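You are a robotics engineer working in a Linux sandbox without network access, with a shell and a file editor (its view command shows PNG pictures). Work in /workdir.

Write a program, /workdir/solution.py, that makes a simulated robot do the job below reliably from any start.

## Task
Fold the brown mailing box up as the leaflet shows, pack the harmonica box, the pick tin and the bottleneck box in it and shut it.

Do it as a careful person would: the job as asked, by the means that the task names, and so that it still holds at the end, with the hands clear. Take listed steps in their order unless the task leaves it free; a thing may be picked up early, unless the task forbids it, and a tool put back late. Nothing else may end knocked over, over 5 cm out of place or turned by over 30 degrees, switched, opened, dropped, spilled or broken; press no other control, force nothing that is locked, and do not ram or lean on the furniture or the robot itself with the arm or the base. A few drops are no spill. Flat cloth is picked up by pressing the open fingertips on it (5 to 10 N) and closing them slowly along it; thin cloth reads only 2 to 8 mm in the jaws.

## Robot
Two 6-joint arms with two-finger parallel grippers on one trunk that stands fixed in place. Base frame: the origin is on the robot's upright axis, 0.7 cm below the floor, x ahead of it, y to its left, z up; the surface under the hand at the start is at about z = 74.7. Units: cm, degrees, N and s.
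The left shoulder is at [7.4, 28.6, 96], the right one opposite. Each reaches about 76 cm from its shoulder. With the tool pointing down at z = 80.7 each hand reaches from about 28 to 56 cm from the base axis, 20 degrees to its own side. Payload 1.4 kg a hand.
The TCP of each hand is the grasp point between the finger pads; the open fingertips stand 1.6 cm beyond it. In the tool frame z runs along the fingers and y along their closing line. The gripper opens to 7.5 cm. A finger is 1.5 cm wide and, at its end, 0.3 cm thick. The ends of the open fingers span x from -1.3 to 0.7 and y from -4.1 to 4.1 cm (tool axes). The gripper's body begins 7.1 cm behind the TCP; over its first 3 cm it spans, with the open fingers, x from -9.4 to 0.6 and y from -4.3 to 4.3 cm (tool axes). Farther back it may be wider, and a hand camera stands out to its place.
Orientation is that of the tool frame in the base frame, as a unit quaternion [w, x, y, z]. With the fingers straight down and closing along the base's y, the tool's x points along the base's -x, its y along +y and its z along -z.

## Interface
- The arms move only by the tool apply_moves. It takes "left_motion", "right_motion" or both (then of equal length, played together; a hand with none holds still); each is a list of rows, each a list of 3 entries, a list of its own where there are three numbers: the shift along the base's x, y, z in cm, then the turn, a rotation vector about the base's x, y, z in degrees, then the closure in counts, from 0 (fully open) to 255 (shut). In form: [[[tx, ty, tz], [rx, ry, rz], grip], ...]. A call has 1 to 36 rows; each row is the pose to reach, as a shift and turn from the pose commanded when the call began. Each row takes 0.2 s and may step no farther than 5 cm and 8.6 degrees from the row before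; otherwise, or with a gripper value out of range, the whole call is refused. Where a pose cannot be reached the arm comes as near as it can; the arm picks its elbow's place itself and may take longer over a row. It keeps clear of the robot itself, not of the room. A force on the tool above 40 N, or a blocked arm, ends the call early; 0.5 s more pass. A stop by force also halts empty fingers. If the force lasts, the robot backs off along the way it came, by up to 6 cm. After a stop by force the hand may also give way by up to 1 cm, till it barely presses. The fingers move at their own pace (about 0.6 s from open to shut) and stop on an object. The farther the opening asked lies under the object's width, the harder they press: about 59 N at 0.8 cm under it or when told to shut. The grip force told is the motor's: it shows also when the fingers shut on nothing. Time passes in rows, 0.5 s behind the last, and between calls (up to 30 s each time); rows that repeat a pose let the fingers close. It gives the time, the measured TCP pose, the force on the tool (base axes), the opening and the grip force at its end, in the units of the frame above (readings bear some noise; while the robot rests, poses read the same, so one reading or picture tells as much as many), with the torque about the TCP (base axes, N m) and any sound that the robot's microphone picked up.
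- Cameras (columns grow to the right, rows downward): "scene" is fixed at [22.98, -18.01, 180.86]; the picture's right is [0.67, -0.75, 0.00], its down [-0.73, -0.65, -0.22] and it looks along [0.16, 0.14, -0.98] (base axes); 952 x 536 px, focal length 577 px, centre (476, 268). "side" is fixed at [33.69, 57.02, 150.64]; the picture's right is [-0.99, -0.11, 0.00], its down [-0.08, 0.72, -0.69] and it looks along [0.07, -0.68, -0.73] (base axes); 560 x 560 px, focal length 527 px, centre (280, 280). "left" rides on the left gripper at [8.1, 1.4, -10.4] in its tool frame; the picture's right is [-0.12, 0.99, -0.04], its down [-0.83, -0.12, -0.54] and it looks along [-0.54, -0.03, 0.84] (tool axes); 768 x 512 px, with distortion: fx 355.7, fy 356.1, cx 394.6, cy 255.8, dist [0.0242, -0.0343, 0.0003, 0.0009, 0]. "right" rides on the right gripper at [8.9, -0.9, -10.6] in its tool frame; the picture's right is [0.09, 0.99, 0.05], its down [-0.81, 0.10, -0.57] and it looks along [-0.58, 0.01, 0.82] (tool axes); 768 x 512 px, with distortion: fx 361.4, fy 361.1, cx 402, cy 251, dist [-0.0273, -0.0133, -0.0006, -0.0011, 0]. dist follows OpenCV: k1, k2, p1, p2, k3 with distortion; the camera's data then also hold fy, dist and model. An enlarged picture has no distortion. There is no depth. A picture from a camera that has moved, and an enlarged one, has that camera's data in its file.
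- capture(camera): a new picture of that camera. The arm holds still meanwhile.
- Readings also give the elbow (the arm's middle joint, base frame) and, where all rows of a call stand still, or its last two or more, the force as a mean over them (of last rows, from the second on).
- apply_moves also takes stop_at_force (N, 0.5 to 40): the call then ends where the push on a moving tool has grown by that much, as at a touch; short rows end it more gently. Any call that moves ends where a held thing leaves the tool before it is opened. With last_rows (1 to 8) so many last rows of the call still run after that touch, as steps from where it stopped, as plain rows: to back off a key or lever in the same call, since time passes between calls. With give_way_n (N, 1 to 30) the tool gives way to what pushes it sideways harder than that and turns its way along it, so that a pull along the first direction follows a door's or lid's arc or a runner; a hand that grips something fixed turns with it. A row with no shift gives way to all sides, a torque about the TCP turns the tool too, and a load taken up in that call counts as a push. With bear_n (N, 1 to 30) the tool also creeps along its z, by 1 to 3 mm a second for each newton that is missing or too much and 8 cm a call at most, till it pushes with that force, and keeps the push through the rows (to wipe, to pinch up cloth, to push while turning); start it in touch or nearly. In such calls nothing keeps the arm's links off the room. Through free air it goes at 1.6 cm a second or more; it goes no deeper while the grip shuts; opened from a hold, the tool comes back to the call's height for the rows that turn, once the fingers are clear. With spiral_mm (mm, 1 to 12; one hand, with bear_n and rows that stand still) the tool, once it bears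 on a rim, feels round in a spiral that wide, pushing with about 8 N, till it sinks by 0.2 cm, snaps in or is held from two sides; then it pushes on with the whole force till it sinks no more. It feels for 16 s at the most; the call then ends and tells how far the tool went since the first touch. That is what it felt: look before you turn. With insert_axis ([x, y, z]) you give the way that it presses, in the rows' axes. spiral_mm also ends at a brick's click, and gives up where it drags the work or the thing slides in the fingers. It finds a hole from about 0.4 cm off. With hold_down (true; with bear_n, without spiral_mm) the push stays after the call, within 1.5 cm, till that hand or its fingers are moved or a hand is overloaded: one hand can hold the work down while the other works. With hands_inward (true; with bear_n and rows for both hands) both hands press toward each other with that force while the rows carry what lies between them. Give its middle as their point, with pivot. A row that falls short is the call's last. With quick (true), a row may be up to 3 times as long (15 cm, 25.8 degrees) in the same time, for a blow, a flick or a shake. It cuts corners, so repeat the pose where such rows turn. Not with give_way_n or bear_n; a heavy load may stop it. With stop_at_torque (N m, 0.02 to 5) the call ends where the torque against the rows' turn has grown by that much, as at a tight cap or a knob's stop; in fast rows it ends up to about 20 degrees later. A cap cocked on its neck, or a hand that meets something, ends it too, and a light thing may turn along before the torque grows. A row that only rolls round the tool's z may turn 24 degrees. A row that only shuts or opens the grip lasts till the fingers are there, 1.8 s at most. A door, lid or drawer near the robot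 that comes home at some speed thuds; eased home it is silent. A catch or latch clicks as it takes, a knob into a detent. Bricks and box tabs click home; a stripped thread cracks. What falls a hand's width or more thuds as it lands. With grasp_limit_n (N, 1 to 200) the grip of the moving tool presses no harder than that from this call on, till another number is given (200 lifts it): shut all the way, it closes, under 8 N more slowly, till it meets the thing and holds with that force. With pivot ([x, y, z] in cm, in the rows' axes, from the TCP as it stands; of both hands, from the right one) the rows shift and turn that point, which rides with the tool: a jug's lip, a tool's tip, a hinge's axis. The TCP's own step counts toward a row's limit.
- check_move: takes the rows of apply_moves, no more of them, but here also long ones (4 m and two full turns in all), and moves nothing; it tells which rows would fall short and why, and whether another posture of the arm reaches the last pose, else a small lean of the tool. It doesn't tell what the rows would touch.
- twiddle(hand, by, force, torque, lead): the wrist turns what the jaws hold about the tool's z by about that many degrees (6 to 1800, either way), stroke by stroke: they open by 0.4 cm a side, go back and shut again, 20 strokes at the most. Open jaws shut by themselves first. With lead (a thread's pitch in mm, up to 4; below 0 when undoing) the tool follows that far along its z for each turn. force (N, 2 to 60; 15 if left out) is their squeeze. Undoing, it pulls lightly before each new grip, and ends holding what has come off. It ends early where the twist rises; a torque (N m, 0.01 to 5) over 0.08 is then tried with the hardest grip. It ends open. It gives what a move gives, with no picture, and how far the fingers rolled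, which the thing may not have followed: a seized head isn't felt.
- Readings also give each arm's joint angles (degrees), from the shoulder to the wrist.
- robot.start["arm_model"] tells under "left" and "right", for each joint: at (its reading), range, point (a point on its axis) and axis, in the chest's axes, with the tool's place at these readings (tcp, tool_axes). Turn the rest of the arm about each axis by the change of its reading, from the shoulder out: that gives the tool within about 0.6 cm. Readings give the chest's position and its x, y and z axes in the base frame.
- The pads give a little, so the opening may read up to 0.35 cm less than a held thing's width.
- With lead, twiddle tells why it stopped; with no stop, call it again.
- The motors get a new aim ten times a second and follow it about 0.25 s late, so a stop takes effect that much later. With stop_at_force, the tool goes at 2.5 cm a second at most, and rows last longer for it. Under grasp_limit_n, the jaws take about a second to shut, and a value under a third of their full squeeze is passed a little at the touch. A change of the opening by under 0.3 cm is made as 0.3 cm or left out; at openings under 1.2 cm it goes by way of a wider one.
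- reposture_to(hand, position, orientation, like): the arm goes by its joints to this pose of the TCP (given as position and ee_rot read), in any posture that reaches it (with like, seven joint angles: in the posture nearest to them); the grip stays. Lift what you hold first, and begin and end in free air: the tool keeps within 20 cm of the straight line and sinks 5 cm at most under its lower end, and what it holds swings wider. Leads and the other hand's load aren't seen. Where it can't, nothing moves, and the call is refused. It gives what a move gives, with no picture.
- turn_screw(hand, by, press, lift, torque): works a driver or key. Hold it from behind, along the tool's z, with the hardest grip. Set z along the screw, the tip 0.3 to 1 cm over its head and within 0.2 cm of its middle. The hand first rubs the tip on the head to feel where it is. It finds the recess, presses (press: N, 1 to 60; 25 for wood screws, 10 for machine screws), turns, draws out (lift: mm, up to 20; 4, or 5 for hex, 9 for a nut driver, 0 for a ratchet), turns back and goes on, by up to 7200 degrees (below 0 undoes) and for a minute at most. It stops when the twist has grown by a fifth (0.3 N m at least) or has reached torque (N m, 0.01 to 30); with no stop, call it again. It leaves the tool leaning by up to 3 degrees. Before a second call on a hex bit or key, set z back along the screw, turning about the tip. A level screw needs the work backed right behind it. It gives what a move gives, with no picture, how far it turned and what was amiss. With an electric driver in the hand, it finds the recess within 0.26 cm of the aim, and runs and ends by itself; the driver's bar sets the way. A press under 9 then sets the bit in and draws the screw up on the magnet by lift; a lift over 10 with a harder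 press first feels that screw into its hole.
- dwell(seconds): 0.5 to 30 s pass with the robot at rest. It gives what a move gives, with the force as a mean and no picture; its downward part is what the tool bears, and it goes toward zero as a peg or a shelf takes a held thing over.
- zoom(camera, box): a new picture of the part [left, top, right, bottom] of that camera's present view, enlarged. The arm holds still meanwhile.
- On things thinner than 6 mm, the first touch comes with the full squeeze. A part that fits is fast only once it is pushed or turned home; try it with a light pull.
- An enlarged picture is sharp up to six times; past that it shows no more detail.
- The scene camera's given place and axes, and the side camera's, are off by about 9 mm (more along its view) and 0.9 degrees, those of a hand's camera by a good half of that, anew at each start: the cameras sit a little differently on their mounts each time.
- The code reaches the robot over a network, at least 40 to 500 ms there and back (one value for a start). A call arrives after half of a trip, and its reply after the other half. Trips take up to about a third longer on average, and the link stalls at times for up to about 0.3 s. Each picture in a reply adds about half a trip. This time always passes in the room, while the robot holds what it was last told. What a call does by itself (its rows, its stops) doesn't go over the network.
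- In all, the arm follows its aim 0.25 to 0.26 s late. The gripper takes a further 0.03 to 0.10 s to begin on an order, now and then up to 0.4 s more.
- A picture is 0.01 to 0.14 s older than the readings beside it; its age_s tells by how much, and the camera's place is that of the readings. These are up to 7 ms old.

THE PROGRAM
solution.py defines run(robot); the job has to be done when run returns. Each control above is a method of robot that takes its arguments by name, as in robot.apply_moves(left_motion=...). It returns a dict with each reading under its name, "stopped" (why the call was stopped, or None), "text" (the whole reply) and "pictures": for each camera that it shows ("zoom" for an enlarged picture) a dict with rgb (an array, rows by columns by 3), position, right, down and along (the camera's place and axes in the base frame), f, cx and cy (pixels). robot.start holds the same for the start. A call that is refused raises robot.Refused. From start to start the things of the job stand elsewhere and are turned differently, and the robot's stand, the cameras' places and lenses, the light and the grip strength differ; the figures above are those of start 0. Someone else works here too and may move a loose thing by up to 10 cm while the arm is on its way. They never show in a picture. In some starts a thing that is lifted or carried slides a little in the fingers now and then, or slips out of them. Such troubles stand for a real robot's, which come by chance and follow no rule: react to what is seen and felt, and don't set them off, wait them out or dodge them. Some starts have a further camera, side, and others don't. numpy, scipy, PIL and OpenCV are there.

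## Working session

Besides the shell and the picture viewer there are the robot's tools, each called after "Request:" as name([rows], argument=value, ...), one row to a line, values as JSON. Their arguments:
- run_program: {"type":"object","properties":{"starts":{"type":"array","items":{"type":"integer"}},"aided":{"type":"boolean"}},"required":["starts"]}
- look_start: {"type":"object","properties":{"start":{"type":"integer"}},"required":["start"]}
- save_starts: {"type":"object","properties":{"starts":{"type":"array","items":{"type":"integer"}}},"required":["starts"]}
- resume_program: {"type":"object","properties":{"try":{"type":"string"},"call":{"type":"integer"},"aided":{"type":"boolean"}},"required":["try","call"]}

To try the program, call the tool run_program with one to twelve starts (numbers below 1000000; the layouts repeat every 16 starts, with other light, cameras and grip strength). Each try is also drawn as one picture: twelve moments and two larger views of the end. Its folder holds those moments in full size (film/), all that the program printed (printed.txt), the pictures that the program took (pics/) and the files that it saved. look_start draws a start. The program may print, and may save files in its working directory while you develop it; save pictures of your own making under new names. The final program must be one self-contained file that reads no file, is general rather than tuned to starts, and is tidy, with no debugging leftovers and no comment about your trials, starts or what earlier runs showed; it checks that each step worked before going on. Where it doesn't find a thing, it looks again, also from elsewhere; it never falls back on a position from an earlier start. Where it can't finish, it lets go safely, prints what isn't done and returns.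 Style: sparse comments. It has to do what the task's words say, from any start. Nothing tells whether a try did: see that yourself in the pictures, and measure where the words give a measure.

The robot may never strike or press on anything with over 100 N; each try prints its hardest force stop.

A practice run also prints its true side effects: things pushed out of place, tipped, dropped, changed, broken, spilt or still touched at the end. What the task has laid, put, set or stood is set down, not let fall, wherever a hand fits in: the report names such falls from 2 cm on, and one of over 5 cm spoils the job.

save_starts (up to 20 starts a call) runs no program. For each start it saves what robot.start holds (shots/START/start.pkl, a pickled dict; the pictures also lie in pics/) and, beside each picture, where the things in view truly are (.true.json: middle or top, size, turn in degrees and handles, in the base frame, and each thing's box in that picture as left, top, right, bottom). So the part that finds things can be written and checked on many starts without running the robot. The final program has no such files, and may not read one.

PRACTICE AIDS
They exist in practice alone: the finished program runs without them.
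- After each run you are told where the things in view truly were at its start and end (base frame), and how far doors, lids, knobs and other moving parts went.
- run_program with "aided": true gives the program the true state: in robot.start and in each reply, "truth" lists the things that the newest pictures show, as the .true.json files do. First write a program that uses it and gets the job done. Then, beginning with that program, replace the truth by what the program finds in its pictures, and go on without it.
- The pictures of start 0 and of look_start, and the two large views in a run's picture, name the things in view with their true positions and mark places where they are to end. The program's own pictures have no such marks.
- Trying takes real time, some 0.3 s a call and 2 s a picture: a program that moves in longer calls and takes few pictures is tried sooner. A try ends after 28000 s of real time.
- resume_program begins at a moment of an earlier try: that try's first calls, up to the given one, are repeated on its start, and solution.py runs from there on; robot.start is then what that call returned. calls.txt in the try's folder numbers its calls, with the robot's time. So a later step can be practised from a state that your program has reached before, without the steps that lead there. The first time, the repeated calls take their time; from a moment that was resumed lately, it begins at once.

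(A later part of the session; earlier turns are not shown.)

```bash
cd /workdir && cat src/arm.py src/rig.py src/plan.py
```

```text
# ---------------------------------------------------------------- the arms
# A hand's place is always that of the middle between its fingertips.

TIP = V(-0.25, 0, 1.6)
WRIST = V(-4.4, 0, -16.67) - TIP
UPPER_ARM, FOREARM, WRIST_LINK, ELBOW_KINK = 26.4, 25.23, 7.4, 13.76
FULL_OPENING = 7.5
JOINT_STIFFNESS = V(80, 80, 80, 10, 10, 10)
NO_PUSH = np.zeros(6)


def force(f, lever=(0, 0, 0)):
    return np.r_[f, np.cross(lever, f)]


def nudged(T, shift):
    return pose(T[:3, 3] + shift[3:], from_rotvec(shift[:3]) @ T[:3, :3])


def between(T, goal):
    return np.r_[rotvec((goal @ inv(T))[:3, :3]), (goal - T)[:3, 3]]


def hand_pose(side, q):
    q = np.moveaxis(q, -1, 0)[..., None]
    out, n = EX * cosd(q[0]) + EY * sind(q[0]), EY * cosd(q[0]) - EX * sind(q[0])
    upper, fore, d = (out * sind(a) + EZ * cosd(a) for a in (q[1], q[1] + q[2] - ELBOW_KINK, q[1] + q[2] + q[3]))
    z, x0 = d * cosd(q[4]) - n * sind(q[4]), np.cross(n, d)
    x = x0 * cosd(q[5]) + np.cross(z, x0) * sind(q[5])
    R = np.stack([x, np.cross(z, x), z], -1)
    return pose(V(6, 30 * side, 96) + 2 * out + UPPER_ARM * upper + FOREARM * fore + WRIST_LINK * d - R @ WRIST, R)


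class Posture:
    """The joints of an arm whose hand has the pose `T`, which may be a stack of poses."""

    def __init__(self, side, T):
        root, (tip, R) = V(6, 30 * side, 96), split(T)
        wrist, z = tip + R @ WRIST, R[..., 2]
        out = unit((wrist - root) * [1, 1, 0])
        n = np.cross(EZ, out)
        d = unit(z - n * dot(z, n)[..., None])
        shoulder, knuckle = root + 2 * out, wrist - WRIST_LINK * d
        r, h = dot(knuckle - shoulder, out), (knuckle - shoulder)[..., 2]
        self.stretch = np.hypot(r, h)
        c = np.clip((self.stretch ** 2 - UPPER_ARM ** 2 - FOREARM ** 2) / (2 * UPPER_ARM * FOREARM), -1, 1)
        q2 = atand(r, h) - atand(FOREARM * np.sqrt(1 - c * c), UPPER_ARM + FOREARM * c)
        q3 = np.degrees(np.arccos(c)) + ELBOW_KINK
        q4 = wrap(atand(dot(d, out), d[..., 2]) - q2 - q3)
        q5 = -np.degrees(np.arcsin(dot(z, n)))
        x0 = np.cross(n, d)
        q6 = atand(dot(np.cross(x0, R[..., 0]), z), dot(x0, R[..., 0]))
        self.q = np.stack([atand(out[..., 1], out[..., 0]), q2, q3, q4, q5, q6], -1)
        elbow = shoulder + UPPER_ARM * (out * sind(q2)[..., None] + EZ * cosd(q2)[..., None])
        self.side, self.T, self.tip, self.R, self.down = side, T, tip, R, d
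        self.points, self.axes = [root, shoulder, elbow, knuckle, wrist, wrist], [EZ, n, n, n, x0, z]

    def margin(self, zeros=0):
        """Degrees left to the nearest end of a joint."""
        q = np.abs(self.q - zeros)
        return np.min([(50.6 - self.stretch) * 5, 170 - q[..., 2], 87 - q[..., 3], 84 - q[..., 4], 117 - q[..., 5]], 0)

    def links(self):
        """The arm above the hand as (end, end, radius)."""
        _, shoulder, elbow, knuckle, wrist, _ = self.points
        return [(shoulder, elbow, 4.5), (elbow, knuckle, 4.0), (knuckle, wrist, 3.8), (wrist, wrist - 7 * self.axes[4], 3.4)]

    def joint_effects(self):
        return np.array([np.r_[a, np.radians(np.cross(a, self.tip - p))] for a, p in zip(self.axes, self.points)]).T

    def torques(self, push):
        """The joints' torques for a push, given as force (N) and moment (N cm) about the fingertips."""
        return np.stack([dot(a, np.cross(self.tip - p, push[:3]) + push[3:]) for a, p in zip(self.axes, self.points)], -1) / 100

    def pushing(self, push):
        """The pose to ask for so that the soft joints give that push at this one."""
        return hand_pose(self.side, self.q + np.degrees(self.torques(push) / JOINT_STIFFNESS))

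    def error_terms(self, push=NO_PUSH):
        """How the hand's true place depends on the joints' zeros, their sag, their play and the arm's seat."""
        _, shoulder, elbow, knuckle, wrist, _ = self.points
        masses = [(1.3, (shoulder + elbow) / 2), (0.9, (elbow + knuckle) / 2),
                  (0.45, knuckle + 5 * self.down - 5 * self.axes[4]), (0.35, wrist + 3 * self.axes[5]),
                  (0.7, self.tip + self.R @ V(-3.95, 0, -9.1))]
        load = V(0, *[0.098 * sum(m * (c - self.points[j]) for m, c in masses[j - 1:]) @ np.cross(self.axes[j], EZ)
                      for j in range(1, 6)]) - self.torques(push)
        J = self.joint_effects()
        return np.hstack([J, (J * load)[:, 1:5], (J * np.tanh(load / V(1, 1, 1, 0.1, 0.05, 1)))[:, 3:5], np.eye(6)])


ARM_ERROR = np.r_[np.zeros(6), 0.03, 0.04, 0.25, 0.25, 0.22, 0.05, np.zeros(6)]
ARM_DOUBT = np.r_[0.6, 0.8, 0.6, 2.0, 1.8, 1.8, 0.03, 0.04, 0.1, 0.1, 0.08, 0.05, [0.15] * 3, [0.15] * 3]
JOINT_SCATTER = V(0.14, 0.04, 0.07, 0.12, 0.12, 0.25)


def block(xs, ys, zs):
    return list(itertools.product(xs, ys, zs))


def hand_pieces(opening, camera):
    """The hand as convex pieces, in tool axes from the fingertips: four of the fingers, then body and camera."""
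    pieces = []
    for s in (1, -1):
        def ys(thickness):
            return s * opening / 2, s * (opening / 2 + thickness)
        middle = block((-5.0, 0.75), ys(1.5), [-4.9])
        pieces += [block((-0.55, 0.55), ys(0.25), [0]) + middle,
                   middle + block([-9.15], ys(2.2), [-6.3]) + block((-9.15, 0.85), ys(2.5), [-8.2])]
    wide = max(4.3, opening / 2 + 2.5)
    pieces += [block((-9.15, 0.85), (-wide, wide), (-8.0, -10.8)), block((-9.0, -1.2), (-3, 3), (-10.8, -16)),
               np.array(block((-1.5, 1.5), (-1.3, 1.3), (-1.6, 1.4))) + camera + V(0.5, 0, -0.6),
               np.array(block((-9.5, 0), (-0.7, 0.7), (-1.2, 0))) + camera]
    return [np.array(p, float) for p in pieces]


def hand_balls(opening, camera):
    """The hand as balls (x, y, z, radius), which are the more generous the farther they are from the fingertips."""
    balls = []
    for depth in (0.25, 0.9, 1.6, 2.4, 3.3, 4.4, 5.7, 7.2):
        r = np.interp(depth, [0, 4.9, 8.2], [0.13, 0.75, 1.25])
        xs = np.linspace(np.interp(depth, [0, 4.9, 6.3], [-0.55, -5.0, -9.15]) + r, 0.65 - r, 3 + (depth > 5))
        balls += [(*c, r) for c in block(xs, (-opening / 2 - r, opening / 2 + r), [-depth])]
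    wide = max(4.3, opening / 2 + 2.5) - 1.5
    balls += [(*c, 1.6) for c in block((-7.7, -4.2, -0.7), np.linspace(-wide, wide, 4), [-9.4])]
    balls += [(-5, 0, -13, 3.7), (*(camera + V(0.5, 0, -0.7)), 1.9)] + [(*(camera - V(x, 0, 0.6)), 0.9) for x in (2.5, 5)]
    balls = np.array(balls)
    balls[:, 3] += 0.06 * norm(balls[:, :3] * [1, 0, 1], axis=1)
    return balls


class Arm:
    holding = None

    def __init__(self, name, start):
        self.name, self.side = name, 1 if name == 'left' else -1
        self.error = ARM_ERROR
        self.read(start)
        self.wanted = self.sent = self.reading
        self.wanted_opening, self.push, self.astray = self.opening, NO_PUSH, False
        self.camera = (inv(self.reading) @ V(*start['pictures'][name]['position'], 1))[:3]

    def read(self, reply):
        w, x, y, z = reply[self.name + '_ee_rot']
        self.reading = pose(reply[self.name + '_position'], Rotation.from_quat([x, y, z, w]).as_matrix()) @ pose(TIP)
        self.force = V(*reply.get(self.name + '_mean force', reply[self.name + '_contact_force']))
        self.opening = reply[self.name + '_grip_width']

    def shift(self, T, push):
        return Posture(self.side, T).error_terms(push) @ self.error

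    def truly(self, T):
        return nudged(T, self.shift(T, self.push))

    def as_read(self, T, push):
        return nudged(T, -self.shift(nudged(T, -self.shift(T, push)), push))

    @property
    def pose(self):
        return self.truly(self.reading)

    @property
    def tip(self):
        return self.pose[:3, 3]

    @property
    def aim(self):
        return self.truly(self.wanted)

    def bulk(self, posture):
        """The whole arm as a few large balls: their middles and radii."""
        hand = np.array([(0, 0, -1, 1.5), (-2, 0, -5, 3.5), (-4, 0, -10, 5), (*self.camera, 2)])
        links = [(a + (b - a) * u, r) for (a, b, r), n in zip(posture.links(), (3, 5, 1, 2)) for u in np.linspace(1, 0, n, False)]
        middles = np.concatenate([moved(posture.T, hand[:, :3]), np.stack([c for c, _ in links], -2)], -2)
        return middles, np.r_[hand[:, 3], [r for _, r in links]]

    def ease(self, T):
        """How well poses keep from the joints' ends, the robot's shelf and its shoulders: 1 is ample, 0 is not at all."""
        posture = Posture(self.side, T)
        hand = moved(T, np.array([(-1.9, 0, -2.7), (-3.8, 0, -7.2), self.camera]))
        P = np.concatenate([hand, np.stack(posture.points[3:5], -2)], -2)
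        shelf = norm(np.maximum(np.abs(P - V(0, 0, 81.7)) - V(14, 41, 0.8), 0), axis=-1)
        seats = norm(np.maximum(np.abs(np.abs(P) - V(6, 30, 91.4)) - V(0, 0, 6.4), 0), axis=-1) - 3.5
        body = (np.minimum(shelf, seats) - V(8.4, 10.5, 5.8, 9, 7)).min(-1)
        return np.minimum((posture.margin(self.error[:6]) - 2) / 10, body / 3)


# ---------------------------------------------------------------- the robot

def find_fingertip(view, tip, R, y):
    """The picture point of the fingertip's corner that is expected at `y` along the closing line, or None."""
    centre = view.project(tip + R @ V(0.55, y, 0))
    up = unit(centre - view.project(tip + R @ V(0.6, y + 0.05 * np.sign(y), -1)))
    right, k, step = V(-up[1], up[0]), view.f[0] / np.linalg.norm(tip - view.p), 0.02
    a, b = np.arange(-1.8, 1.8, step), np.arange(1.8, -3, -step)
    red = view.sample(view.rgb, centre + k * (a[None, :, None] * right + b[:, None, None] * up)).max(2)
    dark = cv2.threshold(red, 0, 1, cv2.THRESH_BINARY_INV + cv2.THRESH_OTSU)[1]
    dark = cv2.morphologyEx(dark, cv2.MORPH_OPEN, np.ones((11, 7), np.uint8))
    count, labels, stats, _ = cv2.connectedComponentsWithStats(dark)
    if count < 2:
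        return None
    i = 1 + np.argmax(stats[1:, cv2.CC_STAT_AREA])
    finger, top = labels == i, stats[i, cv2.CC_STAT_TOP]
    if not 3 < top < len(b) - 55 or finger[top + 10].sum() * step > 0.75 or finger[top + 50].sum() * step > 1.6:
        return None
    return centre + k * ((a[0] + np.flatnonzero(finger[top + 4]).mean() * step) * right + (b[top] + step / 2) * up)


class Rig:
    clicks = 0

    def __init__(self, robot):
        self.robot = robot
        self.left, self.right = self.arms = [Arm(name, robot.start) for name in ('left', 'right')]
        self.fixed = {name: View(pic) for name, pic in robot.start['pictures'].items() if name in ('scene', 'side')}
        self.belief = Belief()
        for arm in self.arms:
            arm.error = self.belief.x[self.belief.part[arm.name + ' arm']]

    @property
    def box(self):
        return self.belief.box

    def other(self, arm):
        return self.right if arm is self.left else self.left

    def call(self, control, **arguments):
        reply = getattr(self.robot, control)(**arguments)
        self.clicks += len(re.findall('heard:.*click', reply['text']))
        if 'left_position' in reply:
            for arm in self.arms:
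                arm.read(reply)
        return reply

    def move(self, arm, path, step=3.0, turn=7.0, rest=0, **options):
        """Takes a hand through waypoints (pose, opening, push); what is left out or None stays."""
        now, rows = (arm.aim, arm.wanted_opening, arm.push), []
        for waypoint in path:
            goal = [old if new is None else new for new, old in itertools.zip_longest(waypoint, now)]
            shift = between(now[0], goal[0])
            asked = between(*(Posture(arm.side, T).pushing(push) for T, _, push in (now, goal)))
            count = int(max(norm(shift[3:]) / step, norm(shift[:3]) / turn, norm(asked[3:]) / 4.4, norm(asked[:3]) / 8,
                            norm((goal[2] - now[2])[:3]) / 4, 0.1) + 0.99)
            for u in np.arange(1, count + 1) / count:
                push = now[2] + (goal[2] - now[2]) * u
                rows.append((arm.as_read(nudged(now[0], shift * u), push), goal[1], push))
            now = goal
        rows += rows[-1:] * rest
        return all(self.play(arm, rows[i:i + 36], options) for i in range(0, len(rows), 36))

    def play(self, arm, rows, options, resumes=4):
        poses = [Posture(arm.side, T).pushing(push) for T, _, push in rows]
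        motion = [[((T - arm.sent) @ V(*-TIP, 1))[:3].tolist(), rotvec((T @ inv(arm.sent))[:3, :3]).tolist(),
                   int(np.clip(round(255 * (1 - row[1] / FULL_OPENING)), 0, 255))] for T, row in zip(poses, rows)]
        reply = self.call('apply_moves', **{arm.name + '_motion': motion}, **options)
        short = re.search(r'row (\d+):.*?short by ([\d.]+) cm and ([\d.]+)', reply['text'])
        before, last = arm.sent, int(short.group(1)) - 1 if short else -1
        (arm.wanted, arm.wanted_opening, arm.push), arm.sent = rows[last], poses[last]
        if reply['stopped']:
            arm.wanted, arm.sent, arm.push = arm.reading, arm.reading, NO_PUSH
        elif short:
            back = between(poses[last], ([before] + poses)[last])
            back *= min(1, (float(short.group(2)) + float(short.group(3)) / 5) / (norm(back[3:]) + norm(back[:3]) / 5 + 0.01))
            arm.wanted, arm.sent = nudged(arm.wanted, back), nudged(arm.sent, back)
        arm.astray |= bool(short or reply['stopped'])
        if 'left the tool' in reply['text'] and resumes:
            row = re.search(r'stopped in row (\d+)', reply['text'])
            return self.play(arm, rows[int(row.group(1)) - 1 if row else -1:], options, resumes - 1)
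        return not (short or reply['stopped'])

    def go(self, arm, T=None, opening=None, push=None, **options):
        return self.move(arm, [(T, opening, push)], **options)

    def hold(self, seconds=8):
        self.call('dwell', seconds=seconds)

    def regain(self, arm):
        """After a stop the commanded pose is only roughly known; in free air this sets it anew."""
        if arm.astray:
            p, R = split(arm.sent @ pose(-TIP))
            try:
                self.call('reposture_to', hand=arm.name, position=p.tolist(), orientation=np.roll(Rotation.from_matrix(R).as_quat(), 1).tolist())
                arm.astray = False
            except self.robot.Refused as e:
                self.log('regain refused',e)

    def home_in(self, arm, T, within=0.15, tries=2):
        """Makes up for the joints' friction till the hand is where it should be."""
        for _ in range(tries):
            miss = T[:3, 3] - arm.tip
            if norm(miss) > within:
                self.go(arm, pose(miss * min(1, 1.5 / norm(miss))) @ arm.aim)

    def view(self, camera, centre=None, size=None):
        """A new picture, enlarged to `size` cm around `centre` if that is given, placed by the present estimate."""
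        arm = {'left': self.left, 'right': self.right}.get(camera)
        if centre is None:
            view = View(self.call('capture', camera=camera)['pictures'][camera])
        else:
            whole = self.view(camera) if arm else self.fixed[camera]
            if not arm:
                whole.place(self.belief.x[self.belief.part[camera]].copy())
            half = min(whole.f[0] * size / 2 / np.linalg.norm(centre - whole.p), whole.h / 2 - 1)
            middle = np.clip(whole.project(centre), half, V(whole.w, whole.h) - half)
            part = [int(v) for v in (*(middle - half), *(middle + half))]
            view = View(self.call('zoom', camera=camera, box=part)['pictures']['zoom'])
        return self.placed(view, camera)

    def placed(self, view, camera):
        arm = {'left': self.left, 'right': self.right}.get(camera)
        part = self.belief.part
        view.terms = np.zeros((6, len(self.belief.x)))
        if arm:
            posture = Posture(arm.side, arm.reading)
            J = posture.joint_effects() * JOINT_SCATTER
            view.pivot, view.scatter = posture.tip, J @ J.T + np.diag(np.repeat([0.1, 0.04], 3) ** 2)
            view.terms[:, part[camera + ' arm']] = posture.error_terms(arm.push)
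            view.terms[:, part[camera]] = np.kron(np.eye(2), posture.R)
        else:
            view.terms[:, part[camera]] = np.eye(6)
            view.scatter = np.diag(np.repeat([0.015, 0.03], 3) ** 2)
        view.place(view.terms @ self.belief.x)
        for each in self.arms:
            T = each.pose
            for piece in hand_pieces(each.opening, each.camera)[:6 if each is arm else None]:
                view.hide(moved(T, piece), 0.25 if each is arm else 0.6)
            for a, b, radius in Posture(each.side, T).links() if each is not arm else []:
                view.hide(np.linspace(a, b, 6), radius + 0.5)
        return view

    def look(self, camera, guesses=(), centre=None, size=None):
        self.last_view = self.view(camera, centre, size)
        return self.belief.absorb(self.last_view, guesses)

    def sight_fingers(self, arm):
        """Learns from the fingertips in a hand's picture how its camera sits on the hand."""
        view = self.view(arm.name, arm.tip, 10)
        view.place(np.zeros(6))
        ys = [0.0] if arm.opening < 0.3 else [s * (arm.opening / 2 + 0.12) for s in (1, -1)]
        tip, R = split(arm.reading)
        found = [find_fingertip(view, tip, R, y) for y in ys]
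        if any(uv is None for uv in found):
            return False
        corners = moved(arm.reading, np.array([(0.55, y, 0) for y in ys]))
        expected = view.project(corners)
        A = np.zeros((expected.size, len(self.belief.x)))
        for j, nudge in enumerate(np.kron(np.eye(2), R).T):
            view.place(0.05 * nudge)
            A[:, self.belief.part[arm.name].start + j] = (view.project(corners) - expected).ravel() / 0.05
        self.belief.measure(A, (np.array(found) - expected).ravel(), 0.003 * view.f[0])
        return True


# ---------------------------------------------------------------- planning

TIP_BALLS, FINGER_BALLS = 12, 52
HOLD = force(-12 * EZ)
FAIR = 0.25
Option = collections.namedtuple('Option', 'score cost stroke arm grip hold')
Stage = collections.namedtuple('Stage', 'T opening angles floor press', defaults=({}, np.eye(4), 0))


def lean(degrees):
    return turned(-EX, degrees)


def spot(out, up, inward=0.0):
    """A hand's frame beside a crease, with the jaws across it and leaning `inward`."""
    return shifted(0, out, -up) @ lean(inward)


def on_flap(angle, radius):
    """The frame of a hand that holds a flap by its faces, `radius` from the crease."""
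    return lean(angle - 90) @ shifted(z=-radius)


def grips(places, tilts, cost):
    """Ways to set the hand in a frame: along its x, tilted about the closing line, either way round."""
    ways = list(itertools.product(places, tilts, (0, 180)))
    return (np.array([shifted(x) @ turned(EY, tilt) @ turned(EZ, flip) for x, tilt, flip in ways]),
            np.array([cost(x, tilt) for x, tilt, _ in ways]))


def pokes():
    """Ways to point shut fingers at a spot from above."""
    tilts = [(0, 0)] + list(itertools.product((20, 38), range(0, 360, 45)))
    Rs = np.array([rot(EZ, way) @ rot(EX, tilt) @ rot(EZ, roll) @ DOWN for tilt, way in tilts for roll in range(0, 360, 45)])
    return pose(R=Rs)


def gap(balls, others):
    (P, r), (Q, s) = balls, others
    Q, s = Q.reshape(-1, 3), np.broadcast_to(s, Q.shape[:-1]).ravel()
    return ((cdist(P.reshape(-1, 3), Q) - s).min(1).reshape(P.shape[:-1]) - r).min(-1)


def hand_at(arm, T, opening):
    balls = hand_balls(opening, arm.camera)
    return moved(T, balls[:, :3]), balls[:, 3]


def room(balls, box, floor=None, held=()):
    """How far balls are from the table and the box. In the blank's frame, if the floor's pose in it is given."""
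    P, r = balls
    distances = box.distances(P, floor)
    for name in held:
        distances[name][..., :FINGER_BALLS] = np.inf
    least = np.min([*distances.values(), P[..., 2] - (box['z'] if floor is None else 0)], 0)
    return (least - r)[..., TIP_BALLS if held else 0:].min(-1)


class Stroke:
    """A hand's work on the box: its stages in the frame `base`, the grips to choose from and the panels it touches."""

    def __init__(self, base, stages, ways, held, back_off=4.0, helper=None):
        self.base, self.stages, (self.grips, self.costs) = base, stages, ways
        self.held, self.back_off, self.helper = held, back_off, helper
        first = base @ stages[0].T @ self.grips @ shifted(z=-back_off)
        self.poses = np.stack([first] + [stage.floor @ base @ stage.T @ self.grips for stage in stages], 1)
        self.rooms = self.only = None

    def room(self, arm, box):
        if self.rooms is None:
            self.rooms = np.min([room(hand_at(arm, self.poses[:, i], stage.opening), box.but(stage.angles), stage.floor, self.held)
                                 for i, stage in enumerate(self.stages[:1] + self.stages)], 0)
        return 0.5 + self.rooms


class Planner(Rig):
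    """Scores are in cm of clearance, or the like of it; 1 is ample and 0 is none."""

    def scores(self, arm, stroke, box):
        poses = box.T @ stroke.poses
        scores = np.minimum(arm.ease(poses).min(1), 1)
        if scores.max() <= 0:
            return scores
        limits = [scores, stroke.room(arm, box)]
        for i, stage in enumerate(stroke.stages, 1):
            limits += [self.clear_of_things(hand_at(arm, poses[:, i], stage.opening)) / 1.5]
            limits += [arm.ease(Posture(arm.side, poses[:, i]).pushing(force(-stage.press * EZ)))] if stage.press else []
        if self.other(arm).holding:
            limits += [(gap(self.bulk(arm, poses), self.bulk(self.other(arm), self.other(arm).holding.on(box))).min(1) - 1) / 4]
        return np.min(limits, 0)

    def bulk(self, arm, T=None):
        return arm.bulk(Posture(arm.side, arm.pose if T is None else T))

    def way_cost(self, arm, T):
        return np.abs(Posture(arm.side, T).q - Posture(arm.side, arm.pose).q).max(-1) / 1000

    def options(self, stroke, box):
        """The best grips for a stroke; where it needs a helper, each with the best hold of the other hand."""
        for arm in [arm for arm in self.arms if not arm.holding and stroke.only in (None, arm)]:
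            scores = self.scores(arm, stroke, box)
            costs = stroke.costs + self.way_cost(arm, box.T @ stroke.poses[:, 0])
            best = [i for i in np.argsort(costs - scores) if scores[i] > 0]
            if best and not stroke.helper:
                yield Option(scores[best[0]], costs[best[0]], stroke, arm, stroke.grips[best[0]], None)
            elif best:
                holds, poses, hold_scores, hold_costs = self.holds(self.other(arm), stroke, box)
                helper, radii = self.bulk(self.other(arm), box.T @ poses)
                for i in best[::len(best) // 20 + 1]:
                    worker = self.bulk(arm, box.T @ stroke.poses[i])[0].reshape(poses.shape[1], -1, len(radii), 3)
                    apart = np.min([gap((helper[:, k], radii), (balls, radii)) for k, balls in enumerate(worker)], 0)
                    both = np.minimum(np.minimum(hold_scores, scores[i]), (apart - 1) / 4)
                    j = np.argmax(both - hold_costs - (both <= 0))
                    yield Option(both[j], hold_costs[j] + costs[i], stroke, arm, stroke.grips[i], holds[j])

    def choose(self, strokes, box):
        options = [option for stroke in strokes for option in self.options(stroke, box) if option.score > 0]
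        return max(options, key=lambda o: o.score - o.cost - (o.score < FAIR), default=Option(0, 0, None, None, None, None))

    def holds(self, arm, stroke, box):
        """The ways in which `arm` can steady the box: grips, poses, scores and costs. By default shut fingers press on it."""
        if isinstance(stroke.helper, Stroke):
            ways = stroke.helper
            return ways.grips, ways.poses, self.scores(arm, ways, box), ways.costs + self.way_cost(arm, box.T @ ways.poses[:, 0])
        states = [box.but(stage.angles) for stage in stroke.stages[::-2]]
        points = block((-5.5, 0, 5.5), (-5.5, 0, 6.5), [0.3])
        for name, ys in (('lid', (17, 24)), ('front', [-12])):
            if name in stroke.helper and all(abs(state[n]) < 4 for state in states for n in lineage(name)):
                points += block((-4.5, 4.5), ys, [0.3])
        poses = np.concatenate(np.array([pose(p) for p in points])[:, None] @ pokes())
        scores = np.minimum(arm.ease(Posture(arm.side, box.T @ poses).pushing(HOLD)), arm.ease(box.T @ poses @ shifted(z=-4)))
        keep = np.argsort(-scores)[:max((scores > 0).sum(), 1)]
        poses, scores = poses[keep], np.minimum(scores[keep], 1)
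        for state in states:
            scores = np.minimum(scores, room(hand_at(arm, poses, 0), state, np.eye(4), ['floor']) * 1.5)
        stays = np.abs(box.T @ poses - arm.aim).max((1, 2)) < 1
        stays &= self.way_cost(arm, box.T @ poses) < 0.008
        return poses, poses[:, None], scores, self.way_cost(arm, box.T @ poses) + 0.5 * (1 + poses[:, 2, 2]) + 0.2 * ~stays

    def route(self, arm, goal, opening, load=None):
        """Poses on a clear way to `goal`, or None. `load` is what the hand holds, as balls in its frame."""
        def blend(at):
            return np.maximum(1 - np.abs(at[:, None] - np.arange(4)), 0)
        ends, box, rng = np.array([arm.aim, goal]), self.box, np.random.default_rng(0)
        q = Posture(arm.side, ends).q
        shares = np.r_[np.linspace(0, 1, 8, False), np.linspace(1, 2, 26, False), np.linspace(2, 3, 9)]
        seeds = Posture(arm.side, np.array([[shifted(z=max(box['z'] + height - T[2, 3], 0)) @ T for T in ends]
                                            for height in (0, 7, 12, 18, 26, 34)])).q
        for scatter, count, slack in ((0, 1, 0.1), (10, 6, 0.3), (25, 12, 0.4), (10, 8, 0.5), (20, 12, 0.7), (6, 8, 1.0)):
            vias = np.concatenate([seeds + (k > 0) * scatter * rng.normal(size=seeds.shape) * V(1, 0.5, 0.5, 1, 1, 2) for k in range(count)])
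            knots = np.array([[q[0], *pair, q[1]] for pair in np.clip(vias, [-140, -60, 48, -77, -75, -108], [140, 100, 160, 77, 75, 108])])
            T = hand_pose(arm.side, blend(shares) @ knots)
            hand, bulk = hand_at(arm, T, max(opening, arm.opening)), self.bulk(arm, T)
            parts = [hand, (bulk[0][..., 4:, :], bulk[1][4:])] + ([(moved(T, load[0]), load[1])] if load else [])
            clear = np.min([np.minimum(room(part, box), self.clear_of_things(part)) for part in parts]
                           + [6 * arm.ease(T), gap(bulk, self.bulk(self.other(arm))) - 1.5], 0)
            turn = np.degrees(norm(np.diff(T[..., :3, :3], axis=1), axis=(2, 3)) / 1.414)
            rows = np.cumsum(np.maximum(norm(np.diff(T[..., :3, 3], axis=1), axis=2) / 3.8, turn / 7.2), 1)
            rows = np.pad(rows, ((0, 0), (1, 0)))
            needed = np.minimum(np.minimum(clear[:, :1] + 0.5 * rows, clear[:, -1:] + 0.5 * (rows[:, -1:] - rows)) - 0.4, 2.0)
            short = np.maximum(needed - clear, 0).max(1)
            ranks = np.argsort(rows[:, -1] + 40 * short)
            i, seeds = ranks[0], knots[ranks[:6], 1:3] if scatter else seeds
            if short[i] < slack:
                return [*hand_pose(arm.side, blend(np.interp(steps(0, rows[i, -1], 1), rows[i], shares)[1:-1]) @ knots[i]), goal]
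        return None

    def travel(self, arm, goal, opening=None, load=None):
        opening = arm.wanted_opening if opening is None else opening
        self.let_up(arm)
        way = self.route(arm, goal, opening, load)
        if way is None or gap(self.bulk(arm, goal), self.bulk(self.other(arm))) < 2:
            self.park(self.other(arm))
            way = self.route(arm, goal, opening, load)
        if way is None or not self.move(arm, [(T, opening) for T in way], step=4.4, turn=8):
            raise Trouble('the %s hand found no clear way' % arm.name)
        self.regain(arm)

    def park(self, arm):
        if arm.holding:
            return
        self.let_up(arm)
        goal = pose((17, 54 * arm.side, 99), rot(EZ, 50 * arm.side) @ DOWN)
        if norm(goal - arm.aim) > 1:
            self.move(arm, [(T,) for T in self.route(arm, goal, arm.opening) or [arm.aim]], step=4.4, turn=8)

    def let_up(self, arm):
        """Takes a hand off the blank that it has been steadying."""
        if arm.push.any():
            self.move(arm, [(None, None, NO_PUSH), (arm.aim @ shifted(z=-4),)])

    def steady(self, arm, hold):
        T = self.box.T @ hold
        if not (arm.push.any() and self.way_cost(arm, T) < 0.008 and norm(T - arm.aim) < 2):
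            self.travel(arm, T @ shifted(z=-4), 0)
            self.move(arm, [(T @ shifted(z=-1),), (T,), (None, None, HOLD)], step=1.5)
```

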